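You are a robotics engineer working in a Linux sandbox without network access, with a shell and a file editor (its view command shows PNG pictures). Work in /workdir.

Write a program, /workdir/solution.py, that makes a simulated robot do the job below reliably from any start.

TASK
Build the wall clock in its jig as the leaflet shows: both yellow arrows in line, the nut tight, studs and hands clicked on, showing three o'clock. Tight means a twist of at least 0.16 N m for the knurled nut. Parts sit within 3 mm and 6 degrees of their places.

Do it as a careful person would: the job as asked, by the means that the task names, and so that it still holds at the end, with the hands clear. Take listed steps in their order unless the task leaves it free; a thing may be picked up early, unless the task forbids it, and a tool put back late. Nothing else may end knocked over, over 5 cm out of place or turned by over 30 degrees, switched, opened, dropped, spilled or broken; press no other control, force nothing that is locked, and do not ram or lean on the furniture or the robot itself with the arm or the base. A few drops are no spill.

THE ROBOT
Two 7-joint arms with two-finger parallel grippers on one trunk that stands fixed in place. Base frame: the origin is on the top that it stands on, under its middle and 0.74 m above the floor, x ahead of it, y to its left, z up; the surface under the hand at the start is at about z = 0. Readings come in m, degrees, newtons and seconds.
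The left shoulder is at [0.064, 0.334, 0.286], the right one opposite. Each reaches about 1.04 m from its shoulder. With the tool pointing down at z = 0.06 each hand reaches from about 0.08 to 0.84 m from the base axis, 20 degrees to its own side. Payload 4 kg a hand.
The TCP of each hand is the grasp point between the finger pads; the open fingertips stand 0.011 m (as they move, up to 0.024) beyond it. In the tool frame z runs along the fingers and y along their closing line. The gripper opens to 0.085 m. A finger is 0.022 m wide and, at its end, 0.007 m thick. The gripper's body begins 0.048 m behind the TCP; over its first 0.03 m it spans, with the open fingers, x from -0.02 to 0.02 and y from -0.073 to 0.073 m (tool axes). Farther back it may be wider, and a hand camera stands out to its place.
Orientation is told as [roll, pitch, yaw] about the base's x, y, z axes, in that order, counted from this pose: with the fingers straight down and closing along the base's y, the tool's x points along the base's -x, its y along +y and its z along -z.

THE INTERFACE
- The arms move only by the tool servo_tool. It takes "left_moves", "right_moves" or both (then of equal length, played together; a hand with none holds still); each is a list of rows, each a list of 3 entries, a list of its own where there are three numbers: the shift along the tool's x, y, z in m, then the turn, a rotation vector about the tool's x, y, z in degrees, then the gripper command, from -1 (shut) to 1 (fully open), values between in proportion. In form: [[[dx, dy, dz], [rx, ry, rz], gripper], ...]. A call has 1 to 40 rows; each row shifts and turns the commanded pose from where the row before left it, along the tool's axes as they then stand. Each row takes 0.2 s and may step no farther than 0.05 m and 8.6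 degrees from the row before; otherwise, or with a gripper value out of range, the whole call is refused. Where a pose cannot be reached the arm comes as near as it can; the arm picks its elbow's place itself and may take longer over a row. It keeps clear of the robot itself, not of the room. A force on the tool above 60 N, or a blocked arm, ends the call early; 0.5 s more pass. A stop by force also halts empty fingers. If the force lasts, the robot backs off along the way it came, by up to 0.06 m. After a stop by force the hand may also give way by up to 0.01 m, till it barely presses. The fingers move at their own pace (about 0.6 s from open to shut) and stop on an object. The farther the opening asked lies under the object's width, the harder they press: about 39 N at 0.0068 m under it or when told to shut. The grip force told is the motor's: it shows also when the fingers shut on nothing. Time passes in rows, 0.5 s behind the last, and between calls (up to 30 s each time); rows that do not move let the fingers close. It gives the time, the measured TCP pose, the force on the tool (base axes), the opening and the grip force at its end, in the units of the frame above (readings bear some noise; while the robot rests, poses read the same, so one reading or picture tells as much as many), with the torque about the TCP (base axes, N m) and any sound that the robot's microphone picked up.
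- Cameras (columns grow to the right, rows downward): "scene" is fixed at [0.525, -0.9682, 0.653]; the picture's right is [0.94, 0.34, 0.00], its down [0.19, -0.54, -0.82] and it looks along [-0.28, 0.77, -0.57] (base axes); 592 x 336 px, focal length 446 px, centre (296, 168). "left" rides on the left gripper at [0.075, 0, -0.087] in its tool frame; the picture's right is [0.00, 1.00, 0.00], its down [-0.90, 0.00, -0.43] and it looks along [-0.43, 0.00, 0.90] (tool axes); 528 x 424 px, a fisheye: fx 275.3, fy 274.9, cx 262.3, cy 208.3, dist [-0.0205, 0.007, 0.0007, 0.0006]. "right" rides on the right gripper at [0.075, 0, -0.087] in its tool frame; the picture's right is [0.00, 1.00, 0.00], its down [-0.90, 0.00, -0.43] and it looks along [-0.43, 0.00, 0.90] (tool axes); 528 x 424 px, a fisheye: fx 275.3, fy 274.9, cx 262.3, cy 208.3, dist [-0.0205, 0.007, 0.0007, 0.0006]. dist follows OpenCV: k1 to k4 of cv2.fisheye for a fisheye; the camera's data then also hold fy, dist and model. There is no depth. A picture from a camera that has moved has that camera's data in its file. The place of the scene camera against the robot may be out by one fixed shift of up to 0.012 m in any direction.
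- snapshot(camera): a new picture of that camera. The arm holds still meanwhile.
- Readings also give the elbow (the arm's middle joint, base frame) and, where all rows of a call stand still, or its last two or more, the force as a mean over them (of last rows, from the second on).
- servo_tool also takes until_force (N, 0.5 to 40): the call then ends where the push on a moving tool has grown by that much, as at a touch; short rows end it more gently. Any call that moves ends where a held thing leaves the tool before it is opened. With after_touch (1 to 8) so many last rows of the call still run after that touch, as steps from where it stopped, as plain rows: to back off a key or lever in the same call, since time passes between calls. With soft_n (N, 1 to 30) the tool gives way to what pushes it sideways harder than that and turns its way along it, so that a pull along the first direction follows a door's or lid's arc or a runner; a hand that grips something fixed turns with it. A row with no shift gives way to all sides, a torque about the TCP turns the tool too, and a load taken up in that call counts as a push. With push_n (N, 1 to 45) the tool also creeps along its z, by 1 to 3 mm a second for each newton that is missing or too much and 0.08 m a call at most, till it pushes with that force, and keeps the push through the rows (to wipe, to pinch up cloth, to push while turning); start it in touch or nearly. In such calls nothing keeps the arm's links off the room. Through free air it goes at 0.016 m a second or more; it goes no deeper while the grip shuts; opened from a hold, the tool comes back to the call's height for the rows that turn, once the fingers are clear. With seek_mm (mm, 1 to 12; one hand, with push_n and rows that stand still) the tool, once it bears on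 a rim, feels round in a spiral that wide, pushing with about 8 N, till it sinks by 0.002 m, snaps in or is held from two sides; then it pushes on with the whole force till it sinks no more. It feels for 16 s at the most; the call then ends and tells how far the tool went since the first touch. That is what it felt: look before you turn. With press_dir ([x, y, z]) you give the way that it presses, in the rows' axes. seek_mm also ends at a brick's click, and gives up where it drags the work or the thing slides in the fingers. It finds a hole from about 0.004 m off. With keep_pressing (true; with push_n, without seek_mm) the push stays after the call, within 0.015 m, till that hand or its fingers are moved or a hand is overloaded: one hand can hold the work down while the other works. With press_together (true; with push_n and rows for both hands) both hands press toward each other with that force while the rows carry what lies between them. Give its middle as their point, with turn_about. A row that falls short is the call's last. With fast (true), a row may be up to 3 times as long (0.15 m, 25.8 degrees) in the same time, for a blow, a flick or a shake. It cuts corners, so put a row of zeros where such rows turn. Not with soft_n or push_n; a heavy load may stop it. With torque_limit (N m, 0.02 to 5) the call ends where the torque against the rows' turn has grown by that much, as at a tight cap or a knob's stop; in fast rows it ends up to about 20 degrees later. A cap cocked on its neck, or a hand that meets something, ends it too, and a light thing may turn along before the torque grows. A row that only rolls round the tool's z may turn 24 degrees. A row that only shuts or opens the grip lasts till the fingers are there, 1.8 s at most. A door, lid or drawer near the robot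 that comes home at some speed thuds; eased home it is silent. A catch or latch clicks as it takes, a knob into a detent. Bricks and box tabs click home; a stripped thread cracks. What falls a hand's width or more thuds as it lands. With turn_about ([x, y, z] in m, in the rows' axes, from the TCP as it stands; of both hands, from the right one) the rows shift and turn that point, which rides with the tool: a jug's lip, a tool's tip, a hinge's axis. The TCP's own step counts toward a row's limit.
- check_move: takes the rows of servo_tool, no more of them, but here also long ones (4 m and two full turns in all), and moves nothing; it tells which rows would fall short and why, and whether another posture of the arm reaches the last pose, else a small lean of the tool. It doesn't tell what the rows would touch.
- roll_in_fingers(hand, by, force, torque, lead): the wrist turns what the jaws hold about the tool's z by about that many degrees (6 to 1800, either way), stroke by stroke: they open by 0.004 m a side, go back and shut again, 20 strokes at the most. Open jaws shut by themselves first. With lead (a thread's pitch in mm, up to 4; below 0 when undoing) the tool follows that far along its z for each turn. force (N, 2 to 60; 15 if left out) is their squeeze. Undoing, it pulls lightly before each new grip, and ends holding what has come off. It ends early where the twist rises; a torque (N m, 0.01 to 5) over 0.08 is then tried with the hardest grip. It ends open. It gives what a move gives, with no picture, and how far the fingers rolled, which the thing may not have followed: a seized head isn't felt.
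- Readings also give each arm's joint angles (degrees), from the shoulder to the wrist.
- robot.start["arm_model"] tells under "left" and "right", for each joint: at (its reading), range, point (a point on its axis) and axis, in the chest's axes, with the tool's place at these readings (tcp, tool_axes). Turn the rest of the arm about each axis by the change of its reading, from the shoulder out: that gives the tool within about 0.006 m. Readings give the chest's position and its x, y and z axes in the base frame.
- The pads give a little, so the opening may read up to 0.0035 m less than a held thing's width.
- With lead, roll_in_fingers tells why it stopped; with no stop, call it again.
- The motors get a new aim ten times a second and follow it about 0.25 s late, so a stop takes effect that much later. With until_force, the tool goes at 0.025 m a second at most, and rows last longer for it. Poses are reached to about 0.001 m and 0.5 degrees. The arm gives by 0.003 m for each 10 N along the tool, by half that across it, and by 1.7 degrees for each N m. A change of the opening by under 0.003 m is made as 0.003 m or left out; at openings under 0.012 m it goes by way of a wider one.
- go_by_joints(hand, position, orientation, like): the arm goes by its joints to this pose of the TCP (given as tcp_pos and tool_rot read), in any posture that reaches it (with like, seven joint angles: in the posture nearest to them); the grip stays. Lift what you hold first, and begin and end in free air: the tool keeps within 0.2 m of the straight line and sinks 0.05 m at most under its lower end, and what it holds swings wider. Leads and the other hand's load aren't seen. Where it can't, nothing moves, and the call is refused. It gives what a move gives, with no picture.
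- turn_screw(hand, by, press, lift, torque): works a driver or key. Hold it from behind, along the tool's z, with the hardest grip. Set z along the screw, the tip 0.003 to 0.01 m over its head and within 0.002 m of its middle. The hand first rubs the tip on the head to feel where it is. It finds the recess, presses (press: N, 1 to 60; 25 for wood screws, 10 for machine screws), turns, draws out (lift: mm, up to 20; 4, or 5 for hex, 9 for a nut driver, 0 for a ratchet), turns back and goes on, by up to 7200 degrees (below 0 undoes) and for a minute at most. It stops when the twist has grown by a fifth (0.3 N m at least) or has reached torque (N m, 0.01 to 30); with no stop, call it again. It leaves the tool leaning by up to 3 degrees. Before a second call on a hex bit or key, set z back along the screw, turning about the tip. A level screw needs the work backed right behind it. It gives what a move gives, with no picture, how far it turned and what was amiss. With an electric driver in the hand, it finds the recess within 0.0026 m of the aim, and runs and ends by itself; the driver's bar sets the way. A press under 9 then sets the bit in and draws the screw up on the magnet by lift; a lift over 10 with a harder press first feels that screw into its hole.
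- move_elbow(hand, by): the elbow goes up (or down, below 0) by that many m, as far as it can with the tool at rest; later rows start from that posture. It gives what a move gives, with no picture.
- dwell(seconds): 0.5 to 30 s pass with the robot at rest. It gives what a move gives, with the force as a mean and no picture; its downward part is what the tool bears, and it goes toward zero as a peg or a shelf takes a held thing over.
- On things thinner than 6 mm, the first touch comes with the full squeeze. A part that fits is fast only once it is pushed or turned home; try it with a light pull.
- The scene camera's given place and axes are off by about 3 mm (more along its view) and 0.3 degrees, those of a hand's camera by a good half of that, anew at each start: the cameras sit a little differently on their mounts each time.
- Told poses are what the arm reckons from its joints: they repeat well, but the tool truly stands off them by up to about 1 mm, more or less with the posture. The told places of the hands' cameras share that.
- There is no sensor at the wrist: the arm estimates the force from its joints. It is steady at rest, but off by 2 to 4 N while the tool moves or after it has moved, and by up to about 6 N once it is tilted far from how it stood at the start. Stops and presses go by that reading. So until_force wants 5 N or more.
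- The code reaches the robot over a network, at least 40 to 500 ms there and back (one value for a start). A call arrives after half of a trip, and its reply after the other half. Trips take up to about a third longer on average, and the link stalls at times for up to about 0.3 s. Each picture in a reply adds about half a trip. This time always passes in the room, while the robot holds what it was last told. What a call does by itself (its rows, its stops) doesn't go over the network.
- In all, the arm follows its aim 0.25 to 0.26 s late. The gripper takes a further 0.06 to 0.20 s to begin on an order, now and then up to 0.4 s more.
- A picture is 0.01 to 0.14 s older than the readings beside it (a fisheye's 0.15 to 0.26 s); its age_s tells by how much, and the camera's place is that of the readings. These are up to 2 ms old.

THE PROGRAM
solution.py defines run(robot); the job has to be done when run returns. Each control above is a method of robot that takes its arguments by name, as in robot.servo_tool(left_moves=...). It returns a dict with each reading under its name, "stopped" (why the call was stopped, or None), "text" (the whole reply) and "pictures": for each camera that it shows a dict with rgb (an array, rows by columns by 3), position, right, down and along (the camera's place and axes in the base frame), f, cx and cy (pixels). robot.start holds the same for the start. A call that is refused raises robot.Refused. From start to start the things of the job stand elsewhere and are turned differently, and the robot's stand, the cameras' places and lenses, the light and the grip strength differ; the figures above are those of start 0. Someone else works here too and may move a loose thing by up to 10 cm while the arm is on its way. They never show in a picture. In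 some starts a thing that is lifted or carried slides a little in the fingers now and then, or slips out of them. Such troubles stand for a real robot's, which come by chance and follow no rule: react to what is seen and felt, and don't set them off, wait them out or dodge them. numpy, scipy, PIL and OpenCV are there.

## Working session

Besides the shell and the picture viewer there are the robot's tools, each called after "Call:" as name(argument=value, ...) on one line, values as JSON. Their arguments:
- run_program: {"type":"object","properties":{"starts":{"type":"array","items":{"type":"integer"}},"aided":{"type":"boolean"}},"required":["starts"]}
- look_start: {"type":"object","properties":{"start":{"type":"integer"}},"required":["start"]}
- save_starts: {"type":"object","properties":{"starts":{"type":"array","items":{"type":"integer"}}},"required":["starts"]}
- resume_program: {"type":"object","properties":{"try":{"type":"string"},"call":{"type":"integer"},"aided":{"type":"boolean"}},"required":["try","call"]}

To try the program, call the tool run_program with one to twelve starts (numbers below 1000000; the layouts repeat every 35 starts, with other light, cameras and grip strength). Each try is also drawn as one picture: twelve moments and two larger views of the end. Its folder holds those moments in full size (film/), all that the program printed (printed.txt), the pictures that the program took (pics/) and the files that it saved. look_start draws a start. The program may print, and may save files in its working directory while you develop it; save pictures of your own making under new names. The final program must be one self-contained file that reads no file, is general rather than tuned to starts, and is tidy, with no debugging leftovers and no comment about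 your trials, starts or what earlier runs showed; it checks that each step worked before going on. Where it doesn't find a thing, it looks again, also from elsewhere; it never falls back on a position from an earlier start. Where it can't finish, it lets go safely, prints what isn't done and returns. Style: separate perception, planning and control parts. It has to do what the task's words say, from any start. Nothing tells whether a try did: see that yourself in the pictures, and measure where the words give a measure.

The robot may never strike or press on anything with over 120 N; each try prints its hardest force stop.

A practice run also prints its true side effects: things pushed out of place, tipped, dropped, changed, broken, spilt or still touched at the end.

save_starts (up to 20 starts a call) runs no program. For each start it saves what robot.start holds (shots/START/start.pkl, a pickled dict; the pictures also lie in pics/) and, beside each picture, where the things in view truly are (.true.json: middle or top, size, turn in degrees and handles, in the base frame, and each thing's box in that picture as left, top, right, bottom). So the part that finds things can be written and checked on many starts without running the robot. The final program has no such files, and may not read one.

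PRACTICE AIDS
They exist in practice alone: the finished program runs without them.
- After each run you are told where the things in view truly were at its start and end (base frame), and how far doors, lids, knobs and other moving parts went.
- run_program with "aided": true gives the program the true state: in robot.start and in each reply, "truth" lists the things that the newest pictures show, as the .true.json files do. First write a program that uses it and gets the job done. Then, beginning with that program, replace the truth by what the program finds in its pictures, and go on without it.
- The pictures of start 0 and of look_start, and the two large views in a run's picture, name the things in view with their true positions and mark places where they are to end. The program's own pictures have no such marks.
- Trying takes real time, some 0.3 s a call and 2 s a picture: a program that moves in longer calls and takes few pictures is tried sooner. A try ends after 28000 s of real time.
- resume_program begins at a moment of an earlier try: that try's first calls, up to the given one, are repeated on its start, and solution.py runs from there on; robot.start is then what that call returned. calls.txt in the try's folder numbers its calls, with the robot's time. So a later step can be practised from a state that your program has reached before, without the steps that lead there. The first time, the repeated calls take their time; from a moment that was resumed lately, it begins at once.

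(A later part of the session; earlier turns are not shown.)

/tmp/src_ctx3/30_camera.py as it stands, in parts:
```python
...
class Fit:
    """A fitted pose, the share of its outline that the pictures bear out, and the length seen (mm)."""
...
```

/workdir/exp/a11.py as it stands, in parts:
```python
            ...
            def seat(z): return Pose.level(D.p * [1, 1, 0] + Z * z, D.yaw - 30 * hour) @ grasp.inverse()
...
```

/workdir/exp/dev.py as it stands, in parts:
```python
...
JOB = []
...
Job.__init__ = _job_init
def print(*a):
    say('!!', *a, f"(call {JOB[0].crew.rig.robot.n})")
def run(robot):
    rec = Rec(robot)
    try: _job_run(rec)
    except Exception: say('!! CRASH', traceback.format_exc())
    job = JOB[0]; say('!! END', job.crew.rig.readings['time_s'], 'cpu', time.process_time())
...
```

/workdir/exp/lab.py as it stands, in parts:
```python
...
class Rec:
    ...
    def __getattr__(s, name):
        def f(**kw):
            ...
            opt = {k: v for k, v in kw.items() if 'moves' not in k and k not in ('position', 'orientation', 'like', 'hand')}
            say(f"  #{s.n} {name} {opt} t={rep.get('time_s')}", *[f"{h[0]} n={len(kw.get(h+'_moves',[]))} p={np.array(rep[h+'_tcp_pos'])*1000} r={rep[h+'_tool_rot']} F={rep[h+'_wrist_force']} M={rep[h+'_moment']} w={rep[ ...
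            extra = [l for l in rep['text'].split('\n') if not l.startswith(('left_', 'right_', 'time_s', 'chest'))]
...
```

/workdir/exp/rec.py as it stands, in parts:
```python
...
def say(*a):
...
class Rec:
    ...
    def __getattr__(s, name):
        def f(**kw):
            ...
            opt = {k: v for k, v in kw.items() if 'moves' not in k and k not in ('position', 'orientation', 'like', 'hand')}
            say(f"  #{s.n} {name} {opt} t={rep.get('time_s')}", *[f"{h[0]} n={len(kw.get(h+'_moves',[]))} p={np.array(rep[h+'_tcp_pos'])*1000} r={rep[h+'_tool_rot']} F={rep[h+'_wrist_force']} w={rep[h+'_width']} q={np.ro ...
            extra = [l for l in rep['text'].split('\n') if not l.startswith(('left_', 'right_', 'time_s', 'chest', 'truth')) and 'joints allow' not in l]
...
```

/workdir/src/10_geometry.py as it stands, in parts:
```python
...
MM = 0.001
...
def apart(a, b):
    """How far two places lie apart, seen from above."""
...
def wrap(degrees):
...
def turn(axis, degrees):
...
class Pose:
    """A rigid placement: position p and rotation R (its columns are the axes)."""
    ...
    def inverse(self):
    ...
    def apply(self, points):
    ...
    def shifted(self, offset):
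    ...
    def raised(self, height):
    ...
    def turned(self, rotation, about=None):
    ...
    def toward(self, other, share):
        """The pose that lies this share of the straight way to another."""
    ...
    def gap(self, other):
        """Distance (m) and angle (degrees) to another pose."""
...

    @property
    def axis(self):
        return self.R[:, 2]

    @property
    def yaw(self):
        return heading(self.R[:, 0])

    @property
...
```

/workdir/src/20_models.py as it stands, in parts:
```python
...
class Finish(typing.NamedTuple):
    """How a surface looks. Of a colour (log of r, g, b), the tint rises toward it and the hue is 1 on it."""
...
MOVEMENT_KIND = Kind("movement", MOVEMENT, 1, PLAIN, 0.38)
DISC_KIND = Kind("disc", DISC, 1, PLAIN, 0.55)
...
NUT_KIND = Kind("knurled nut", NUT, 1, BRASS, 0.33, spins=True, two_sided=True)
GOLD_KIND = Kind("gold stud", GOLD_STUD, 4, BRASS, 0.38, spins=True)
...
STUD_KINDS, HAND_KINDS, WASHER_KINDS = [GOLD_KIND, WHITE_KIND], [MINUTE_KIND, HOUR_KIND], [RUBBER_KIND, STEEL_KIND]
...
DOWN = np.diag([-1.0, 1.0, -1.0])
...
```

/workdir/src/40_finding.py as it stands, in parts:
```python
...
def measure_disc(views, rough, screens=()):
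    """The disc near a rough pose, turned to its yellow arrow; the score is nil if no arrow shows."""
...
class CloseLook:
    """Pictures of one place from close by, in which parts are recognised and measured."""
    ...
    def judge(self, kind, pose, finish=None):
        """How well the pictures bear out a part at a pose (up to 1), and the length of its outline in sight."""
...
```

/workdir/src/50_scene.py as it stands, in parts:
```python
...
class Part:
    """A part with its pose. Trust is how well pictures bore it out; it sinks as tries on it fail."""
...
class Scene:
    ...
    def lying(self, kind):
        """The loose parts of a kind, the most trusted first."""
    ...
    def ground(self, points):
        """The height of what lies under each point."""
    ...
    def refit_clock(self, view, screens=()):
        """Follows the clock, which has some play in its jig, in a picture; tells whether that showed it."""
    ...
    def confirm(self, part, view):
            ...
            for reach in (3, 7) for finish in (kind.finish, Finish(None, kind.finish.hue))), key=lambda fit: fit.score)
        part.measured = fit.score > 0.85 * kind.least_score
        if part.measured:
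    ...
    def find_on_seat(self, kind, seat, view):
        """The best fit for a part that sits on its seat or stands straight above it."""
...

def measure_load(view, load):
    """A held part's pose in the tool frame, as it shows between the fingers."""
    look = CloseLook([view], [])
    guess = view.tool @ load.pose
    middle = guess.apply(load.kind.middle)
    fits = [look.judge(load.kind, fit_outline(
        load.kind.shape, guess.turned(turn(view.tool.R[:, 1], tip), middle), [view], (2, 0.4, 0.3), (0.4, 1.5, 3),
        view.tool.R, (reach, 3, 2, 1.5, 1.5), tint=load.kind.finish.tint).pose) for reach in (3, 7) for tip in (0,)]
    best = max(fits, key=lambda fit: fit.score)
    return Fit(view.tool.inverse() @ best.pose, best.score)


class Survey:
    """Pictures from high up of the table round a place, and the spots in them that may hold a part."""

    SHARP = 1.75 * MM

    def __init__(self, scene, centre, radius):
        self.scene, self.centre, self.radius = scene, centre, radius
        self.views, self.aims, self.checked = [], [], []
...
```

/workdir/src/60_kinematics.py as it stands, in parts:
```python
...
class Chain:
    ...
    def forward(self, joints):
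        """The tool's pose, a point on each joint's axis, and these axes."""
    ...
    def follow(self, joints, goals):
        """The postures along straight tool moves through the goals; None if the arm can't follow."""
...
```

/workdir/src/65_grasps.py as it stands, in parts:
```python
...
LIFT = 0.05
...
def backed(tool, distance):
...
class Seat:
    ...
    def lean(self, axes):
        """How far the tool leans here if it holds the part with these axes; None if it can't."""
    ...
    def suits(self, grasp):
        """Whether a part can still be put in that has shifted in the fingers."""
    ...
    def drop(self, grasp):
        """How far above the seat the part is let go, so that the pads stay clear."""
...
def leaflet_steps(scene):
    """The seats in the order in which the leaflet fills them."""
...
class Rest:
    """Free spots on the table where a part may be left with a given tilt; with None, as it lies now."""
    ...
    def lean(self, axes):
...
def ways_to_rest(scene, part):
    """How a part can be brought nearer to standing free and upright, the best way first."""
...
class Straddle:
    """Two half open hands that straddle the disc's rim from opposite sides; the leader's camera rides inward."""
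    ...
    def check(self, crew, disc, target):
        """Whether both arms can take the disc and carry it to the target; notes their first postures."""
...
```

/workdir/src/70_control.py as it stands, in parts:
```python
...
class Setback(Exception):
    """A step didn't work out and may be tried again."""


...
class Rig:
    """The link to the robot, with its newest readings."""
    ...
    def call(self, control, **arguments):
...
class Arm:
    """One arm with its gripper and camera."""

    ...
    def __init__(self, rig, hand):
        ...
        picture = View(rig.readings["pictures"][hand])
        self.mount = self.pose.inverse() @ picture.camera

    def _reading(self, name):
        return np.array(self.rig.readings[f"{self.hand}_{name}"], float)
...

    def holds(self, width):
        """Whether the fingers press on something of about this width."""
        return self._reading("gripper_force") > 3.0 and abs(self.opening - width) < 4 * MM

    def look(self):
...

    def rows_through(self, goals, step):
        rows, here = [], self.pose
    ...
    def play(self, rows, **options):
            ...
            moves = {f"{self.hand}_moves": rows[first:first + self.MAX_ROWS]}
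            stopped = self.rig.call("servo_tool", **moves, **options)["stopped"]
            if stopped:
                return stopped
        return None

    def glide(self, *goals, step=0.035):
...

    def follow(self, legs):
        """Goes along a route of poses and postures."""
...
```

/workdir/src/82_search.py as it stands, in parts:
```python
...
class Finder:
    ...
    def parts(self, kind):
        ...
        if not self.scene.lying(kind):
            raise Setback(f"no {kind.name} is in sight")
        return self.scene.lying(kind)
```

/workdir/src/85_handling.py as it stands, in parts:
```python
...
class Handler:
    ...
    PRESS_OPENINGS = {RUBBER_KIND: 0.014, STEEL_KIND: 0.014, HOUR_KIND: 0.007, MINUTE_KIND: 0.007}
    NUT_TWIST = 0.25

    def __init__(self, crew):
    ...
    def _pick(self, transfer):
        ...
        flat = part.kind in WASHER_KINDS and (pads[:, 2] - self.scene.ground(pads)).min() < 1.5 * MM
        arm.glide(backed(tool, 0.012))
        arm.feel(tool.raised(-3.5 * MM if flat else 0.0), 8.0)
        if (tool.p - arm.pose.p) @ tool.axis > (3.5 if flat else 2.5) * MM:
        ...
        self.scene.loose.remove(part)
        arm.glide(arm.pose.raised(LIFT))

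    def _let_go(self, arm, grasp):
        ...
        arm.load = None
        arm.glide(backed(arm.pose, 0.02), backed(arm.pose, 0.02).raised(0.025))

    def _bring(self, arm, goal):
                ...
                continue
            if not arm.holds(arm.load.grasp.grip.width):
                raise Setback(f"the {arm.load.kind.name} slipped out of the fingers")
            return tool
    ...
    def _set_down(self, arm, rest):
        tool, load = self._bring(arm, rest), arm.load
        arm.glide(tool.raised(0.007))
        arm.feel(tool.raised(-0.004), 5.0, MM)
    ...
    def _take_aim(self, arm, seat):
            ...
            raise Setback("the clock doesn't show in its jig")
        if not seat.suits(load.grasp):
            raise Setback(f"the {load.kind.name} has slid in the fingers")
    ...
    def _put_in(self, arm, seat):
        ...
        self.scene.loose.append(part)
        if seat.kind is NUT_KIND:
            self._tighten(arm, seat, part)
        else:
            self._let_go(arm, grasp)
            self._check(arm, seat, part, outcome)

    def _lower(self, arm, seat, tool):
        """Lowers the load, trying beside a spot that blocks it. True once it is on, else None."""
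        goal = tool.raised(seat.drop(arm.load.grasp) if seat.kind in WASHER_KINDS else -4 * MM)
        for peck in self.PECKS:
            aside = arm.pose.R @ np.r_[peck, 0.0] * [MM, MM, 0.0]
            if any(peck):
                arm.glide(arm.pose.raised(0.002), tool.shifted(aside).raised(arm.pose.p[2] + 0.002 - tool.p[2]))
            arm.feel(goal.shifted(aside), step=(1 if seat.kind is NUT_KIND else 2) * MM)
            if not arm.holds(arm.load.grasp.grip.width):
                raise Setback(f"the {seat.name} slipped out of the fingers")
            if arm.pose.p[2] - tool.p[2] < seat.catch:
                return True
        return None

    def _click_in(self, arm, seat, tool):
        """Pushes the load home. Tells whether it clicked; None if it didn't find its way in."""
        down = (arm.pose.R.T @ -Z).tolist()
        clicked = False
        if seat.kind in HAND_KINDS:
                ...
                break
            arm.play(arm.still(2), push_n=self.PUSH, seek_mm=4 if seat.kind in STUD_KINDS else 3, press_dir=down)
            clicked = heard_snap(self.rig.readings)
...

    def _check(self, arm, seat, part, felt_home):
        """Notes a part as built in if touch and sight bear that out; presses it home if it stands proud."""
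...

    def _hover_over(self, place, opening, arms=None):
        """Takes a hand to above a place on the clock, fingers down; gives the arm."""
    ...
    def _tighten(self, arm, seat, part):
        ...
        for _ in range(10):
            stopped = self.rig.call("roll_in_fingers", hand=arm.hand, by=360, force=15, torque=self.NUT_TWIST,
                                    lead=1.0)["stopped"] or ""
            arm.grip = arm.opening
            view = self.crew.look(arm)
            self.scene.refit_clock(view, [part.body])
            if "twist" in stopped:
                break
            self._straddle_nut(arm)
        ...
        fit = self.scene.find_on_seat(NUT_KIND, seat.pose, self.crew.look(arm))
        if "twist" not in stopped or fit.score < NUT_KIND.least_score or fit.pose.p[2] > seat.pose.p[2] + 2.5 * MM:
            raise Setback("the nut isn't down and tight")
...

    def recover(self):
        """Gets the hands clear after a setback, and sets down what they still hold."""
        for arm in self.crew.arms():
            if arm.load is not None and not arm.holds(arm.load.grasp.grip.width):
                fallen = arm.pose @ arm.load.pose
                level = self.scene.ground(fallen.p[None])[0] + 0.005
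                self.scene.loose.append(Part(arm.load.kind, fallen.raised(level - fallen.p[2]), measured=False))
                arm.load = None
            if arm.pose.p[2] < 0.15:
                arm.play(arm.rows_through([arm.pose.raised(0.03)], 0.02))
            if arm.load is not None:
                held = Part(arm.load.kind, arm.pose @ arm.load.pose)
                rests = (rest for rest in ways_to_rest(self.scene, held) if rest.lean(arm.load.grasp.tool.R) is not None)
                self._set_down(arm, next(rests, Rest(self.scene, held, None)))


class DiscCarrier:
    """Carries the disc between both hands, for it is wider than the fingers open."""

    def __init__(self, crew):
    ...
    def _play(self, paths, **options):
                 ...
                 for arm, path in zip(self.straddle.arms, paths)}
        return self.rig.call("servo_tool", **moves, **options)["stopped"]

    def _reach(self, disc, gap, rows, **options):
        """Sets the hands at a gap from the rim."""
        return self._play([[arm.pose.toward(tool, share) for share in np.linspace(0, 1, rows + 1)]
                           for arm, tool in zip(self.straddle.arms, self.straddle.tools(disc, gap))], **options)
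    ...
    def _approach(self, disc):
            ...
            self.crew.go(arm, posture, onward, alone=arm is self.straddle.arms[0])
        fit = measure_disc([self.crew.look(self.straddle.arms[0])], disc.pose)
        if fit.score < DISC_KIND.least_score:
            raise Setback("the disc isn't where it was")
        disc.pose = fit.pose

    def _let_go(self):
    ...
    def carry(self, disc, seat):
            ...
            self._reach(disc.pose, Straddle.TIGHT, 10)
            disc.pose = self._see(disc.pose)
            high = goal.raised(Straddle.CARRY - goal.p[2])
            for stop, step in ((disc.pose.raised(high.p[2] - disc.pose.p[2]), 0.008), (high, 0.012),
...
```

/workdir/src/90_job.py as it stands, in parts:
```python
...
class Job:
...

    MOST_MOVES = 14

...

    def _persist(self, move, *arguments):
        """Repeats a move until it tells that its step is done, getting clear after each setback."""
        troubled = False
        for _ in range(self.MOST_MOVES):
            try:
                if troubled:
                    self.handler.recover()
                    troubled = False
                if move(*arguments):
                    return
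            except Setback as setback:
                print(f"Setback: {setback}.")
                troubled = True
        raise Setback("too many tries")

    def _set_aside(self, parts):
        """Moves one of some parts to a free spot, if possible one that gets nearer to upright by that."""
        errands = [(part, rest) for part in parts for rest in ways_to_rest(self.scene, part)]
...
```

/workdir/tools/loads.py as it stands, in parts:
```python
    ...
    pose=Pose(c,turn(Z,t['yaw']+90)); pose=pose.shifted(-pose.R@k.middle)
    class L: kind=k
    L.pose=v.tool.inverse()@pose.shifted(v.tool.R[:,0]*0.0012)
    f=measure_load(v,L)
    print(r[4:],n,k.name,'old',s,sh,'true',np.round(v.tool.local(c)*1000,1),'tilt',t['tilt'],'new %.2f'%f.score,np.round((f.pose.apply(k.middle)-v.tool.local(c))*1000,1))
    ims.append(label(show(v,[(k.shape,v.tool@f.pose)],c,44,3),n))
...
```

View /workdir/v/a.png

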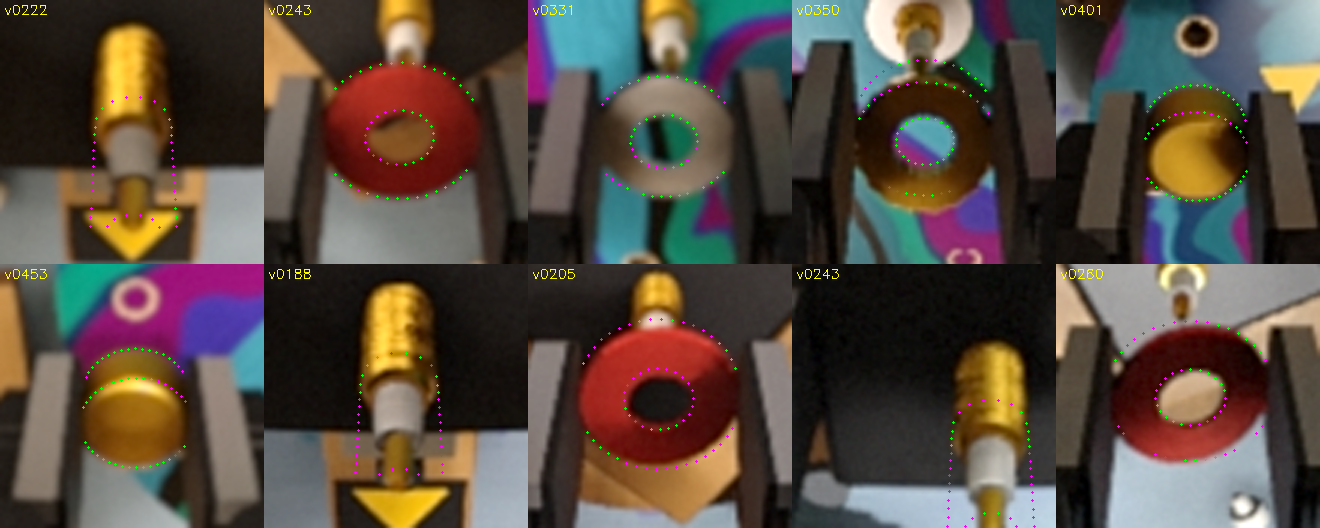

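```bash
cd /workdir; cat tools/ed.py; cat > /tmp/e.py <<'EOF'
exec(open('/workdir/tools/ed.py').read())
# --- aim tracking
sub('70','''        self.mount = self.pose.inverse() @ picture.camera
''','''        self.mount = self.pose.inverse() @ picture.camera
        self.aim = self.pose
''')
sub('70','''    """One arm with its gripper and camera."""''','''    """One arm with its gripper and camera. Its aim is the commanded pose, to which rows are added."""''')
between('70','    def rows_through(self, goals, step):','    def follow(self, legs):','''    def note_aim(self, aim=None):
        """Notes the commanded pose after a move, drawn toward the measured one; that stands in if it's unknown."""
        known = aim is not None and aim.gap(self.pose)[0] < 2.5 * MM and aim.gap(self.pose)[1] < 1.5
        self.aim = aim.toward(self.pose, 0.25) if known else self.pose

    def play(self, rows, **options):
        """Sends rows; tells why the arm was stopped, if it was."""
        for first in range(0, len(rows), self.MAX_ROWS):
            moves = {f"{self.hand}_moves": rows[first:first + self.MAX_ROWS]}
            stopped = self.rig.call("servo_tool", **moves, **options)["stopped"]
            if stopped:
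                return stopped
        return None

    def move(self, goals, step, **options):
        """Moves straight through poses; tells why the arm was stopped, if it was."""
        rows, start, here = [], self.aim, self.aim
        for goal in goals:
            distance, angle = here.gap(goal)
            if distance > 0.05 * MM or angle > 0.05:
                rows += self.still(1 if rows else 0) + self.rows(here, goal, int(max(distance / step, angle / 8.0)) + 1)
                start, here = here, goal
        stopped = self.play(rows, **options)
        way = here.p - start.p
        self.note_aim(start.toward(here, (self.pose.p - start.p) @ way / (way @ way + 1e-12)) if stopped else here)
        return stopped

    def glide(self, *goals, step=0.035):
        """Moves straight through free air."""
        stopped = self.move(goals, step)
        if stopped or self.pose.gap(goals[-1])[0] > 5 * MM:
            raise Setback(f"the {self.hand} arm didn't get through: {stopped or 'out of reach'}")

    def feel(self, goal, force=TOUCH, step=0.003):
        """Moves slowly toward a goal; tells whether the tool met something on the way."""
        return self.move([goal], step, until_force=force) is not None

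    def seek(self, force, radius):
        """Pushes down and feels round for a hole."""
        self.play(self.still(2), push_n=force, seek_mm=radius, press_dir=(self.pose.R.T @ -Z).tolist())
        self.note_aim()

    def roll(self, angle, torque, lead):
        """Turns what is between the fingers; tells whether the twist rose to the torque."""
        reply = self.rig.call("roll_in_fingers", hand=self.hand, by=angle, force=15, torque=torque, lead=lead)
        self.grip = self.opening
        self.note_aim()
        return "twist" in (reply["stopped"] or "")

    def swing(self, joints):
        """Goes to a posture by the joints."""
        goal = self.chain.forward(joints)[0]
        angles = Rotation.from_matrix(goal.R @ DOWN).as_euler("xyz", degrees=True)
        stopped = self.rig.call("go_by_joints", hand=self.hand, position=goal.p.tolist(),
                                orientation=angles.tolist(), like=joints.tolist())["stopped"]
        self.note_aim(goal)
        if stopped:
            raise Setback(f"the {self.hand} arm didn't get through: {stopped}")

''')
sub('70','''    """A step didn't work out and may be tried again."""
''','''    """A step didn't work out and may be tried again; weight is how many tries that counts for."""

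    weight = 1


class NotFound(Setback):
    """A part wasn't seen in a search of the whole bench."""

    weight = 6
''')
sub('82','raise Setback(f"no {kind.name} is in sight")','raise NotFound(f"no {kind.name} is in sight")')
sub('85','''        down = (arm.pose.R.T @ -Z).tolist()
        clicked''','''        clicked''')
sub('85','''arm.play(arm.still(2), push_n=self.PUSH, seek_mm=4 if seat.kind in STUD_KINDS else 3, press_dir=down)''','''arm.seek(self.PUSH, 4 if seat.kind in STUD_KINDS else 3)''')
sub('85','''            stopped = self.rig.call("roll_in_fingers", hand=arm.hand, by=360, force=15, torque=self.NUT_TWIST,
                                    lead=1.0)["stopped"] or ""
            arm.grip = arm.opening
            view = self.crew.look(arm)
            self.scene.refit_clock(view, [part.body])
            if "twist" in stopped:
''','''            tight = arm.roll(360, self.NUT_TWIST, self.NUT_PITCH)
            self.scene.refit_clock(self.crew.look(arm), [part.body])
            if tight:
''')
sub('85','if "twist" not in stopped or fit','if not tight or fit')
sub('85','    NUT_TWIST = 0.25\n','    NUT_TWIST, NUT_PITCH = 0.25, 1.0\n')
sub('85','arm.play(arm.rows_through([arm.pose.raised(0.03)], 0.02))','arm.move([arm.aim.raised(0.03)], 0.02)')
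sub('85','''        return self.rig.call("servo_tool", **moves, **options)["stopped"]
''','''        stopped = self.rig.call("servo_tool", **moves, **options)["stopped"]
        for arm, path in zip(self.straddle.arms, paths):
            arm.note_aim(path[-1] @ path[0].inverse() @ arm.aim)
        return stopped
''')
sub('85','''        return self._play([[arm.pose.toward(tool, share) for''','''        return self._play([[arm.aim.toward(tool, share) for''')
sub('85','arm.note_aim(path[-1] @ path[0].inverse() @ arm.aim)','arm.note_aim(arm.aim @ path[0].inverse() @ path[-1])')
sub('85','''        fit = measure_disc([self.crew.look(self.straddle.arms[0])], disc.pose)
        if fit.score < DISC_KIND.least_score:
            raise Setback("the disc isn't where it was")
        disc.pose = fit.pose
''','''        disc.pose = self._see(disc.pose)
''')
sub('85','arm.glide(arm.pose.raised(LIFT))','arm.glide(arm.aim.raised(LIFT))')
sub('85','arm.glide(backed(arm.pose, 0.02), backed(arm.pose, 0.02).raised(0.025))','arm.glide(backed(arm.aim, 0.02), backed(arm.aim, 0.02).raised(0.025))')
sub('85','''        arm.glide(backed(tool, 0.012))
''','''        arm.glide(backed(tool, 0.012), step=0.02)
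''')
# --- persistence
between('90','    def _persist(self, move, *arguments):','    def _set_aside','''    def _persist(self, move, *arguments):
        """Repeats a move until it tells that its step is done, getting clear after each setback."""
        moves, troubled = 0, False
        while moves < self.MOST_MOVES:
            try:
                if troubled:
                    self.handler.recover()
                    troubled = False
                if move(*arguments):
                    return
                moves += 1
            except Setback as setback:
                print(f"Setback: {setback}.")
                moves, troubled = moves + setback.weight, True
        raise Setback("too many tries")

''')
sub('90','MOST_MOVES = 14','MOST_MOVES = 16')
sub('50','part.measured = fit.score > 0.85 * kind.least_score','part.measured = fit.score > 0.65 * kind.least_score')
between('50','def measure_load(view, load):','class Survey:','''def measure_load(view, load):
    """A held part's pose in the tool frame, as it shows between the fingers."""
    look, kind = CloseLook([view], []), load.kind
    guess = view.tool @ load.pose
    pivot = guess.apply(load.grasp.grip.centre)
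    swing = (6, 4, 3) if kind in WASHER_KINDS else (0.4, 1.5, 3)

    def fit(tip, reach):
        start = guess.turned(turn(view.tool.R[:, 1], tip), pivot)
        pose = fit_outline(kind.shape, start, [view], (2, 0.4, 0.3), swing, view.tool.R, (reach, 3, 2, 1.5, 1.5),
                           tint=kind.finish.tint).pose
        score = look.judge(kind, pose, Finish(kind.finish.tint)).score
        return Fit(view.tool.inverse() @ pose, score * (0.85 if tip else 1.0))

    tips = (0,) if kind is MOVEMENT_KIND else (0, 12, -12, 24, -24, 40, -40)
    return max(itertools.starmap(fit, itertools.product(tips, (3, 7))), key=lambda fit: fit.score)


''')
EOF
python3 /tmp/e.py; grep -n 'rows_through\|arm.play' src/*.py tools/sim.py tools/smoke.py; sed -i 's/    class L: kind=k/    class L: kind=k; grasp=type("G",(),dict(grip=GRIPS[k][0]))/; s/pose=Pose(c,turn(Z,t\[.yaw.\]+90)); pose=pose.shifted(-pose.R@k.middle)/if k is MOVEMENT_KIND: continue\n    pose=Pose(c,turn(Z,t["yaw"]+90)); pose=pose.shifted(-pose.R@k.middle)/; s/np.round((f.pose.apply(k.middle)-v.tool.local(c))\*1000,1))/np.round((f.pose.apply(k.middle)-v.tool.local(c))*1000,1),"tilt %.0f"%(v.tool@f.pose).tilt)/' tools/loads.py; OMP_NUM_THREADS=1 python3 tools/loads.py 023_start2 023_start0 023_start7
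```

```text
def sub(f,a,b):
    f='/workdir/'+f if '/' in f else __import__('glob').glob(f'/workdir/src/{f}*')[0]
    s=open(f).read(); assert s.count(a)==1,(f,a[:80],s.count(a)); open(f,'w').write(s.replace(a,b))
def between(f,a,b,new):
    """replaces from the start of a up to (not including) b"""
    f='/workdir/'+f if '/' in f else __import__('glob').glob(f'/workdir/src/{f}*')[0]
    s=open(f).read(); assert s.count(a)==1,(f,a[:80],s.count(a)); i=s.index(a); j=len(s) if b is None else s.index(b,i+1); open(f,'w').write(s[:i]+new+s[j:])
start2 v0243 rubber washer old 0.72 [-0.7 -0.1  0.1] true [ 0.1 -0.3 20.3] tilt 1 new 0.73 [-0.2  0.2  0. ] tilt 4
start2 v0331 steel washer old 0.57 [-1.2  0.   0. ] true [ 0.  -0.5 18.6] tilt 3 new 0.59 [-0.9  0.3  0. ] tilt 4
start2 v0350 knurled nut old 0.09 [-1.2 -0.1 -0. ] true [-8.5  0.7 21.1] tilt 24 new 0.42 [-1.1 -0.3 -0.2] tilt 40
start2 v0401 gold stud old 0.38 [-0.2 -0.   0.1] true [-0.3 -0.8 24.8] tilt 1 new 0.50 [-2.2  1.  -0.9] tilt 40
start2 v0453 gold stud old 0.08 [0.1 0.  0.1] true [ 1.4  0.3 23.4] tilt 2 new 0.52 [-2.8 -0.2 -0.9] tilt 39
start0 v0205 rubber washer old 0.36 [-0.2 -0.   0.1] true [ 0.4  0.3 21.1] tilt 8 new 0.52 [-0.3 -0.2  0.1] tilt 12
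start7 v0260 rubber washer old 0.43 [-1.8 -0.2  0. ] true [-0.7  0.2 16.9] tilt 14 new 0.61 [ 0.3 -0.   0.1] tilt 12
```

```bash
cd /workdir; cat > /tmp/e.py <<'EOF'
exec(open('/workdir/tools/ed.py').read())
between('50','    def fit(tip, reach):','class Survey:','''    def fit(tip, reach):
        start = guess.turned(turn(view.tool.R[:, 1], tip), pivot)
        pose = fit_outline(kind.shape, start, [view], (2, 0.4, 0.3), swing, view.tool.R, (reach, 3, 2, 1.5, 1.5),
                           tint=kind.finish.tint).pose
        judged = look.judge(kind, pose, Finish(kind.finish.tint))
        return judged.score ** 2 * judged.length * (0.6 if tip else 1.0), judged

    tips = (0,) if kind is MOVEMENT_KIND else (0, 12, -12, 24, -24)
    _, best = max(itertools.starmap(fit, itertools.product(tips, (3, 7))), key=lambda entry: entry[0])
    return Fit(view.tool.inverse() @ best.pose, best.score)


''')
EOF
python3 /tmp/e.py;  OMP_NUM_THREADS=1 python3 tools/loads.py 023_start2 023_start0 023_start7; grep -n "def outline" -A28 src/10_geometry.py
```

```text
start2 v0243 rubber washer old 0.72 [-0.7 -0.1  0.1] true [ 0.1 -0.3 20.3] tilt 1 new 0.73 [-0.2  0.2  0. ] tilt 4
start2 v0331 steel washer old 0.57 [-1.2  0.   0. ] true [ 0.  -0.5 18.6] tilt 3 new 0.59 [-0.9  0.3  0. ] tilt 4
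start2 v0350 knurled nut old 0.09 [-1.2 -0.1 -0. ] true [-8.5  0.7 21.1] tilt 24 new 0.38 [ 1.4 -0.4 -0. ] tilt 1
start2 v0401 gold stud old 0.38 [-0.2 -0.   0.1] true [-0.3 -0.8 24.8] tilt 1 new 0.48 [ 0.   0.7 -0.3] tilt 25
start2 v0453 gold stud old 0.08 [0.1 0.  0.1] true [ 1.4  0.3 23.4] tilt 2 new 0.51 [ 0.1 -0.   0.1] tilt 1
start0 v0205 rubber washer old 0.36 [-0.2 -0.   0.1] true [ 0.4  0.3 21.1] tilt 8 new 0.52 [-0.3 -0.2  0.1] tilt 12
start7 v0260 rubber washer old 0.43 [-1.8 -0.2  0. ] true [-0.7  0.2 16.9] tilt 14 new 0.61 [ 0.2 -0.   0.1] tilt 13
252:    def outline(self, pose, eye):
253-        """Edge points seen from the eye, with tangents that keep the shape or its better lit face on the left."""
254-        eye = pose.local(eye)
255-        first, second = (np.einsum("ijk,ik->ij", self.faces, eye - self.points) > 0).T
256-        seen = np.where(self.owners < 0, first, first != second)
257-        if self.creases is not None:
258-            light = self.faces @ pose.R[2]
259-            crease = first & second & (self.faces[:, 0, 2] != 0) & (np.abs(light[:, 0] - light[:, 1]) >= self.creases) & (self.owners == 0)
260-            seen, first = seen | crease, np.where(crease, light[:, 0] > light[:, 1], first)
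261-        index = np.flatnonzero(seen)
262-        points, owners = self.points[index], self.owners[index]
263-        keep = np.ones(len(index), bool)
264-        tones = np.array([solid.tone for solid in self.solids] + [None], object)[owners]
265-        for number, solid in enumerate(self.solids):
266-            enter, leave = solid.crossing(eye, points, 0.05 * MM)
267-            alike = (tones == solid.tone) & (solid.tone is not None)
268-            keep &= ~((owners != number) & (enter < leave) & ((enter < 0.997) | alike))
269-        index = index[keep]
270-        return pose.apply(self.points[index]), self.tangents[index] @ pose.R.T * np.where(first[index], 1, -1)[:, None]
```

```bash
cd /workdir; cat > /tmp/e.py <<'EOF'
exec(open('/workdir/tools/ed.py').read())
between('50','def measure_load(view, load):','class Survey:','''def measure_load(view, load):
    """A held part's pose in the tool frame, as it shows between the fingers."""
    look, kind = CloseLook([view], []), load.kind
    swing = (6, 4, 3) if kind in WASHER_KINDS else (0.4, 1.5, 3)
    poses = [fit_outline(kind.shape, view.tool @ load.pose, [view], (2, 0.4, 0.3), swing, view.tool.R,
                         (reach, 3, 2, 1.5, 1.5), tint=kind.finish.tint).pose for reach in (3, 7)]
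    best = max((look.judge(kind, pose, Finish(kind.finish.tint)) for pose in poses), key=lambda fit: fit.score)
    return Fit(view.tool.inverse() @ best.pose, best.score)


''')
between('85','    def _lower(self, arm, seat, tool):','    def _click_in','''    def _lower(self, arm, seat, tool):
        """Lowers the load, trying beside a spot that blocks it. Tells whether it went on smoothly; None if not at all."""
        goal = tool.raised(seat.drop(arm.load.grasp) if seat.kind in WASHER_KINDS else -4 * MM)
        for peck in self.PECKS:
            aside = arm.pose.R @ np.r_[peck, 0.0] * [MM, MM, 0.0]
            if any(peck):
                arm.glide(arm.aim.raised(0.002), tool.shifted(aside).raised(arm.aim.p[2] + 0.002 - tool.p[2]))
            arm.feel(goal.shifted(aside), step=(1 if seat.kind is NUT_KIND else 2) * MM)
            held = arm.holds(arm.load.grasp.grip.width)
            if not held or arm.pose.p[2] - tool.p[2] < seat.catch:
                return held
        return None

''')
between('85','    def _check(self, arm, seat, part, felt_home):','    def _hover_over','''    def _check(self, arm, seat, part, felt_right):
        """Notes a part as built in if touch and sight bear that out; presses it home if it stands proud."""
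        if seat.clicks and felt_right:
            return self._build_in(part, seat.pose)
        view = self.crew.look(arm)
        if self.scene.built:
            self.scene.refit_clock(view, [part.body])
        fit = self.scene.find_on_seat(seat.kind, seat.pose, view)
        if fit.score < (0.7 if felt_right else 1.0) * seat.kind.least_score:
            raise Setback(f"the {seat.name} doesn't show on its seat")
        if seat.kind is MOVEMENT_KIND:
            self._build_in(part, Pose.level([*fit.pose.p[:2], seat.pose.p[2]], fit.pose.yaw))
        elif seat.kind in WASHER_KINDS and fit.pose.p[2] < seat.pose.p[2] + 2.5 * MM:
            self._build_in(part, seat.pose)
        else:
            part.pose = fit.pose
            self.finish(seat, part)

''')
sub('85','''        if seat.kind is NUT_KIND:
            self._tighten(arm, seat, part)
        else:
            self._let_go''','''        if seat.kind is NUT_KIND and outcome:
            self._tighten(arm, seat, part)
        else:
            self._let_go''')
between('85','    def recover(self):','class DiscCarrier','''    def recover(self):
        """Gets the hands clear after a setback, and sets down what they hold or what may stick to their pads."""
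        for arm in self.crew.arms():
            if arm.pose.p[2] < 0.15:
                arm.move([arm.aim.raised(0.03)], 0.02)
            if arm.load is None:
                continue
            held = Part(arm.load.kind, arm.pose @ arm.load.pose, measured=False)
            if arm.opening < arm.grip + 1.5 * MM and not arm.holds(arm.load.grasp.grip.width):
                level = self.scene.ground(held.pose.p[None])[0] + 0.005
                self.scene.loose.append(Part(held.kind, held.pose.raised(level - held.pose.p[2]), measured=False))
                if arm.grip == 0:
                    arm.load = None
                    continue
            rests = (rest for rest in ways_to_rest(self.scene, held) if rest.lean(arm.load.grasp.tool.R) is not None)
            self._set_down(arm, next(rests, Rest(self.scene, held, None)))


''')
EOF
python3 /tmp/e.py; grep -n "_bring" src/85*; cat tools/sim.py | cut -c1-240; cat tools/smoke.py | cut -c1-200
```

```text
59:    def _bring(self, arm, goal):
77:        tool, load = self._bring(arm, rest), arm.load
99:        self._bring(arm, seat)
"""sim.py RUNINDEX...: the job on a kinematic stand-in with ideal perception (scenes of run 021)"""
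exec(open('/workdir/tools/data.py').read())
for f in sorted(glob.glob('/workdir/src/[7-9]*.py')): exec(compile(open(f).read(),f,'exec'))
out={**pickle.load(open('/tmp/t10_0.pkl','rb')),**pickle.load(open('/tmp/t10_1.pkl','rb'))}; KK={k.name:k for k in KN.values()}
class Fake:
    class Refused(Exception): pass
    def __init__(s,st):
        s.start=start(st); s.d=dict(s.start); s.c={h:Chain(s.start,h) for h in('left','right')}
        s.q={h:np.array(s.start[h+'_joint angles']) for h in s.c}; s.n=0; s.rolls=0
    def rep(s,**k):
        s.n+=1
        for h in s.c:
            T=s.c[h].forward(s.q[h])[0]; s.d[h+'_tcp_pos']=T.p.tolist(); s.d[h+'_tool_rot']=Rotation.from_matrix(T.R@DOWN).as_euler('xyz',degrees=True).round(1).tolist(); s.d[h+'_joint angles']=s.q[h].tolist()
        return {**s.d,'text':'snap','stopped':None,**k}
    def servo_tool(s,**kw):
        for h in s.c:
            rows=kw.get(h+'_moves')
            if not rows: continue
            T=s.c[h].forward(s.q[h])[0]
            for d,r,g in rows:
                assert np.linalg.norm(d)<=0.05 and np.linalg.norm(r)<=(24 if r[0]==r[1]==0 else 8.6) and len(rows)<=40,(d,r,len(rows))
                T=T@Pose(d,Rotation.from_rotvec(r,degrees=True).as_matrix()); s.d[h+'_width']=(g+1)/2*0.085
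                q=s.c[h].track(s.q[h],T)
                if q is not None: s.q[h]=q
        s.d['time_s']+=0.9+0.2*len(kw.get('left_moves') or kw.get('right_moves'))
        return s.rep()
    def go_by_joints(s,hand,position,orientation,like):
        s.d['time_s']+=max(2.6,np.abs(s.q[hand]-like).max()/20); s.q[hand]=np.array(like); return s.rep()
    def roll_in_fingers(s,**k): s.rolls+=1; s.d['time_s']+=30; return s.rep(stopped='twist' if s.rolls>5 else None)
    def __getattr__(s,n): s.d['time_s']+=1; return lambda **k: s.rep()
Arm.holds=lambda s,w:True
def stock(s,views,place,radius):
    for p in list(s.loose):
        if apart(p.middle,place)<radius and not p.measured:
            pose=p.pose
            if p.kind in HAND_KINDS and abs(pose.tilt-TOPPLING)<2: pose=Pose.level(pose.p*[1,1,0],pose.yaw)
            f=pose.apply(p.kind.feet); pose=pose.raised(-(f[:,2]-s.ground(f)).min()); s.loose.remove(p); s.loose.append(Part(p.kind,pose,0.8))
Scene.take_stock=stock; Scene.confirm=lambda s,p,v:True; Scene.refit_clock=lambda s,*a:True; Scene.find_on_seat=lambda s,k,p,v:Fit(p,1)
measure_load=lambda v,l:Fit(l.pose,1); measure_disc=lambda v,p,*a:Fit(p,1)
fit_outline=lambda sh,g,*a,**k:Fit(g.raised(max(0,.052-g.p[2])),1)
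Finder._search=lambda *a:None
_co=Handler.carry_out
def co(s,t):
    g=t.goal; J=s.scene.jig
    if os.environ.get('V'): print(' ',t.part.kind.name,'at',np.round(J.local(t.part.middle)*1000),'tilt %.0f'%t.part.pose.tilt,'->',g.name if isinstance(g,Seat) else f'rest {g.tilt}',t.arm.hand,'cost %.1f slant %.0f spare %.1f'%(t.cost,t.gr
    _co(s,t)
Handler.carry_out=co
import os
for i in sys.argv[1:]:
    r='021_start'+i; d,sc0=scene_of(r); f=Fake(int(i)); job=Job(f); sc=job.scene; sc.__dict__.update(sc0.__dict__); t=time.time()
    sc.fixtures.append((PEDESTAL,Pose(sc.loose[0].pose.p*[1,1,0])))
    sc.loose+=[Part(KK[n],Pose(p,Rr),tr) for n,p,Rr,tr in out[r][0] if n!='disc']
    job.todo=[s for n,s in enumerate(job.todo) if sum(x.kind is s.kind for x in job.todo[:n])<len(sc.lying(s.kind))]
    job.finder.find_jig=job.finder.take_inventory=lambda:True
    try: job.prepare(); job.build()
    except Setback as e: print('giving up',e)
    job.withdraw(); print(i,'todo',[s.name for s in job.todo],'sim %.0f s, calls %d, cpu %.0f'%(f.d['time_s'],f.n,time.time()-t),flush=True)
import sys,os
src=open('/workdir/tools/sim.py').read()
a,b=src.split("for i in sys.argv[1:]:")
exec(a); os.makedirs('/tmp/smoke',exist_ok=True); os.chdir('/tmp/smoke'); P=print
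for f in ('rec','dev'): exec(compile(open(f'/workdir/exp/{f}.py').read(),f,'exec'))
_rep=Fake.rep
Fake.rep=lambda s,**k:{**_rep(s,**k),'pictures':{h:dict(p) for h,p in s.start['pictures'].items()}}
r='021_start9'; d,sc0=scene_of(r); _i=Job.__init__
def ini(job,robot):
    _i(job,robot); sc=job.scene; sc.__dict__.update(sc0.__dict__)
    sc.loose+=[Part(KK[n],Pose(p,Rr),tr) for n,p,Rr,tr in out[r][0] if n!='disc']
    job.todo=job.todo[:6]; job.finder.find_jig=lambda:True
Job.__init__=ini; Finder._widen=lambda *a:False; Finder._comb=lambda *a:None
run(Fake(9)); P(os.popen("grep -v '^ ' log.txt | cut -c1-200 | tail -12").read())
```

```bash
cd /workdir; cat > /tmp/e.py <<'EOF'
exec(open('/workdir/tools/ed.py').read())
between('85','    def recover(self):','class DiscCarrier','''    def recover(self):
        """Gets the hands clear after a setback, and sets down what they still hold."""
        for arm in self.crew.arms():
            if arm.pose.p[2] < 0.15:
                arm.move([arm.aim.raised(0.03)], 0.02)
            if arm.load is None:
                continue
            part = Part(arm.load.kind, arm.pose @ arm.load.pose, measured=False)
            if not arm.is_laden:
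                arm.set_grip(0.0)
            if arm.is_laden:
                rests = (rest for rest in ways_to_rest(self.scene, part) if rest.lean(arm.load.grasp.tool.R) is not None)
                self._set_down(arm, next(rests, Rest(self.scene, part, None)))
            else:
                part.pose = part.pose.raised(self.scene.ground(part.pose.p[None])[0] + 0.005 - part.pose.p[2])
                self.scene.loose.append(part)
                arm.load = None


''')
sub('85','''            if not arm.holds(arm.load.grasp.grip.width):
                raise Setback(f"the {arm.load.kind.name} slipped out''','''            if not arm.is_laden:
                raise Setback(f"the {arm.load.kind.name} slipped out''')
sub('85','if not seat.suits(load.grasp):','if not (arm.holds(load.grasp.grip.width) and seat.suits(load.grasp)):')
sub('85','arm.glide(tool.raised(0.007))','arm.glide(tool.raised(0.009))')
sub('70','''    def holds(self, width):
        """Whether the fingers press on something of about this width."""
        return self._reading("gripper_force") > 3.0 and abs(self.opening - width) < 4 * MM
''','''    @property
    def is_laden(self):
        return self._reading("gripper_force") > 3.0 and self.opening > 1 * MM

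    def holds(self, width):
        """Whether the fingers press on something of about this width."""
        return self.is_laden and abs(self.opening - width) < 4 * MM
''')
sub('tools/sim.py','Arm.holds=lambda s,w:True','Arm.holds=lambda s,w:True; Arm.is_laden=True')
sub('tools/sim.py','sc.__dict__.update(sc0.__dict__); t=time.time()','sc.__dict__.update(sc0.__dict__); t=time.time()')
sub('exp/dev.py','''def print(*a):
    say('!!', *a, f"(call {JOB[0].crew.rig.robot.n})")
''','''SAID = collections.Counter()
class Abort(Exception): pass
def print(*a):
    say('!!', *a, f"(call {JOB[0].crew.rig.robot.n})"); key = a, len(JOB[0].todo); SAID[key] += 1
    if SAID[key] >= (2 if 'in sight' in a[0] else 5): raise Abort('repeated')
_call = Rig.call
def call(s, control, **k):
    if s.readings['time_s'] > TIME_CAP and not SAID['cap']: SAID['cap'] = 1; raise Abort('time')
    return _call(s, control, **k)
Rig.call = call
TIME_CAP = 2700
''')
sub('exp/dev.py','''    except Exception: say('!! CRASH\'''','''    except Abort as e: say('!! ABORT', e)
    except Exception: say('!! CRASH\'''')
sub('exp/rec.py','''w={rep[h+'_width']} q=''','''w={rep[h+'_width']} g={rep[h+'_gripper_force']} q=''')
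EOF
python3 /tmp/e.py; sed -i 's/w=(\[\\d.\]+) q=/w=([\\d.]+) .*?q=/' tools/dev.py; grep -c 'w=(\[\\d.\]+) \.\*?q=' tools/dev.py; OMP_NUM_THREADS=1 python3 tools/smoke.py 2>&1 | tail -14; (OMP_NUM_THREADS=1 python3 tools/sim.py 12 9 2>&1 | tail -8) 
```

```text
1
> refit v0107 True disc@[-0. -0. 52.] tilt 0 yaw -0.0 tr 1.00 cpu 0.0
> refit v0110 True disc@[-0. -0. 52.] tilt 0 yaw -0.0 tr 1.00 cpu 0.0
> refit v0113 True disc@[-0. -0. 52.] tilt 0 yaw -0.0 tr 1.00 cpu 0.0
> refit v0116 True disc@[-0. -0. 52.] tilt 0 yaw -0.0 tr 1.00 cpu 0.0
> onseat v0119 knurled nut score 1.00 off [0. 0. 0.] yaw 0.0 cpu 0.0
== stud at 12 t=365 call 119
> move gold stud@[ 247.5 -243.2    6.5] tilt 0 yaw -158.8 tr 0.76 -> stud at 12 right cost 1.0 slant 0 spare 6.0 w 17.6
> confirm v0124 True gold stud@[ 247.5 -243.2    6.5] tilt 0 yaw -158.8 tr 0.76 cpu 0.0
> load v0135 gold stud score 1.00 shift [0. 0. 0.] turn [0. 0. 0.]
> refit v0135 True disc@[-0. -0. 52.] tilt 0 yaw -0.0 tr 1.00 cpu 0.0
!! The clock is built. (call 142)
!! END 407.4539902648426 cpu 8.199414797

Setback: the disc doesn't sit right yet.
12 todo [] sim 1181 s, calls 587, cpu 67
9 todo [] sim 1122 s, calls 565, cpu 66
```

```bash
cd /workdir; cat > /tmp/a.py <<'EOF'
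exec(open('/workdir/tools/cases.py').read())
for r in R23:
    sc=state(r,0); close={n for ns,_ in stocks(r) for n in ns}
    ns=[f[-9:-4] for f in sorted(glob.glob(f'runs/{r}/v*.pkl')) if int(f[-8:-4])<sc.saved['call']]
    vs=[v for v in (recview(r,n) for n in ns if n not in close) if v.camera.p[2]>0.28 and v.camera.p[2]<0.43]
    su=Survey(sc,sc.jig.p,0.56); su.views=vs
    for kind in (NUT_KIND,GOLD_KIND):
        T={tuple(t['centre']) for v in vs for t in tr(v) if TN.get(t['name']) is kind}
        S=sorted([(m.score,m.pose.apply(kind.middle)) for v in vs for m in su._matches(v,kind)],key=lambda s:-s[0])
        true=[max([s for s,p in S if apart(p,np.array(c))<0.015],default=0) for c in T]
        other=[(round(s,2),np.round(p[:2]*1000).astype(int).tolist()) for s,p in S if all(apart(p,np.array(c))>0.015 for c in T)][:5]
        print(r,len(vs),kind.name,np.round(true,2),other)
cr=crew_of('023_start2',240); sc=cr.scene; disc=sc.lying(DISC_KIND)[0]; seat=leaflet_steps(sc)[2]
print('disc',disc.pose.p,disc.pose.yaw,'target',seat.pose.p,seat.pose.yaw)
for most in (90,60,45,30,0):
    goal=Pose.level(seat.pose.p,disc.pose.yaw+np.clip(wrap(seat.pose.yaw-disc.pose.yaw),-most,most))
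    print(most,[(o.arms[0].hand,o.side) for o in [Straddle(*arms,side) for arms in (cr.arms(),cr.arms()[::-1]) for side in range(0,360,10)] if o.check(cr,disc,goal)])
EOF
OMP_NUM_THREADS=1 python3 /tmp/a.py
```

```text
023_start2 11 knurled nut [0.62] [(0.25, [550, -282]), (0.25, [554, -281]), (0.24, [322, -19]), (0.23, [323, -20]), (0.23, [551, -283])]
023_start2 11 gold stud [0.53 0.35 0.32] [(0.38, [405, -315]), (0.37, [409, -308]), (0.37, [402, -316]), (0.36, [404, -318]), (0.33, [71, -209])]
023_start0 14 knurled nut [0.64] [(0.26, [319, -466]), (0.24, [685, -236]), (0.23, [202, -341]), (0.22, [263, -409]), (0.22, [202, -336])]
023_start0 14 gold stud [0.56 0.5  0.49 0.52] [(0.43, [468, -344]), (0.37, [466, -345]), (0.29, [59, -162]), (0.28, [44, -168]), (0.28, [49, -167])]
023_start9 6 knurled nut [0.66] [(0.34, [403, 207]), (0.28, [486, -63]), (0.28, [404, 252]), (0.25, [407, 250]), (0.24, [399, 206])]
023_start9 6 gold stud [0.52 0.45 0.58] [(0.67, [403, 207]), (0.53, [403, 206]), (0.42, [167, -63]), (0.38, [166, -64]), (0.3, [78, 221])]
023_start7 10 knurled nut [0.47] [(0.25, [374, 18]), (0.24, [619, -277]), (0.23, [373, 19]), (0.23, [377, 20]), (0.23, [260, -254])]
023_start7 10 gold stud [0.53 0.28 0.52] [(0.47, [264, -255]), (0.45, [443, -366]), (0.44, [265, -258]), (0.35, [127, -176]), (0.34, [121, -176])]
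disc [0.17914645 0.10040314 0.04989991] 70.8618420935923 target [ 0.28769806 -0.09450121  0.052     ] 44.90477126855893
90 []
60 []
45 []
30 []
0 [('left', 270), ('left', 280), ('right', 90), ('right', 100)]
```

```bash
cd /workdir; python3 tools/build.py exp/rec.py exp/dev.py; df -h /workdir | tail -1
```

```text
2753 lines
/dev/vda        252G  2.8G   79G   4% /
```

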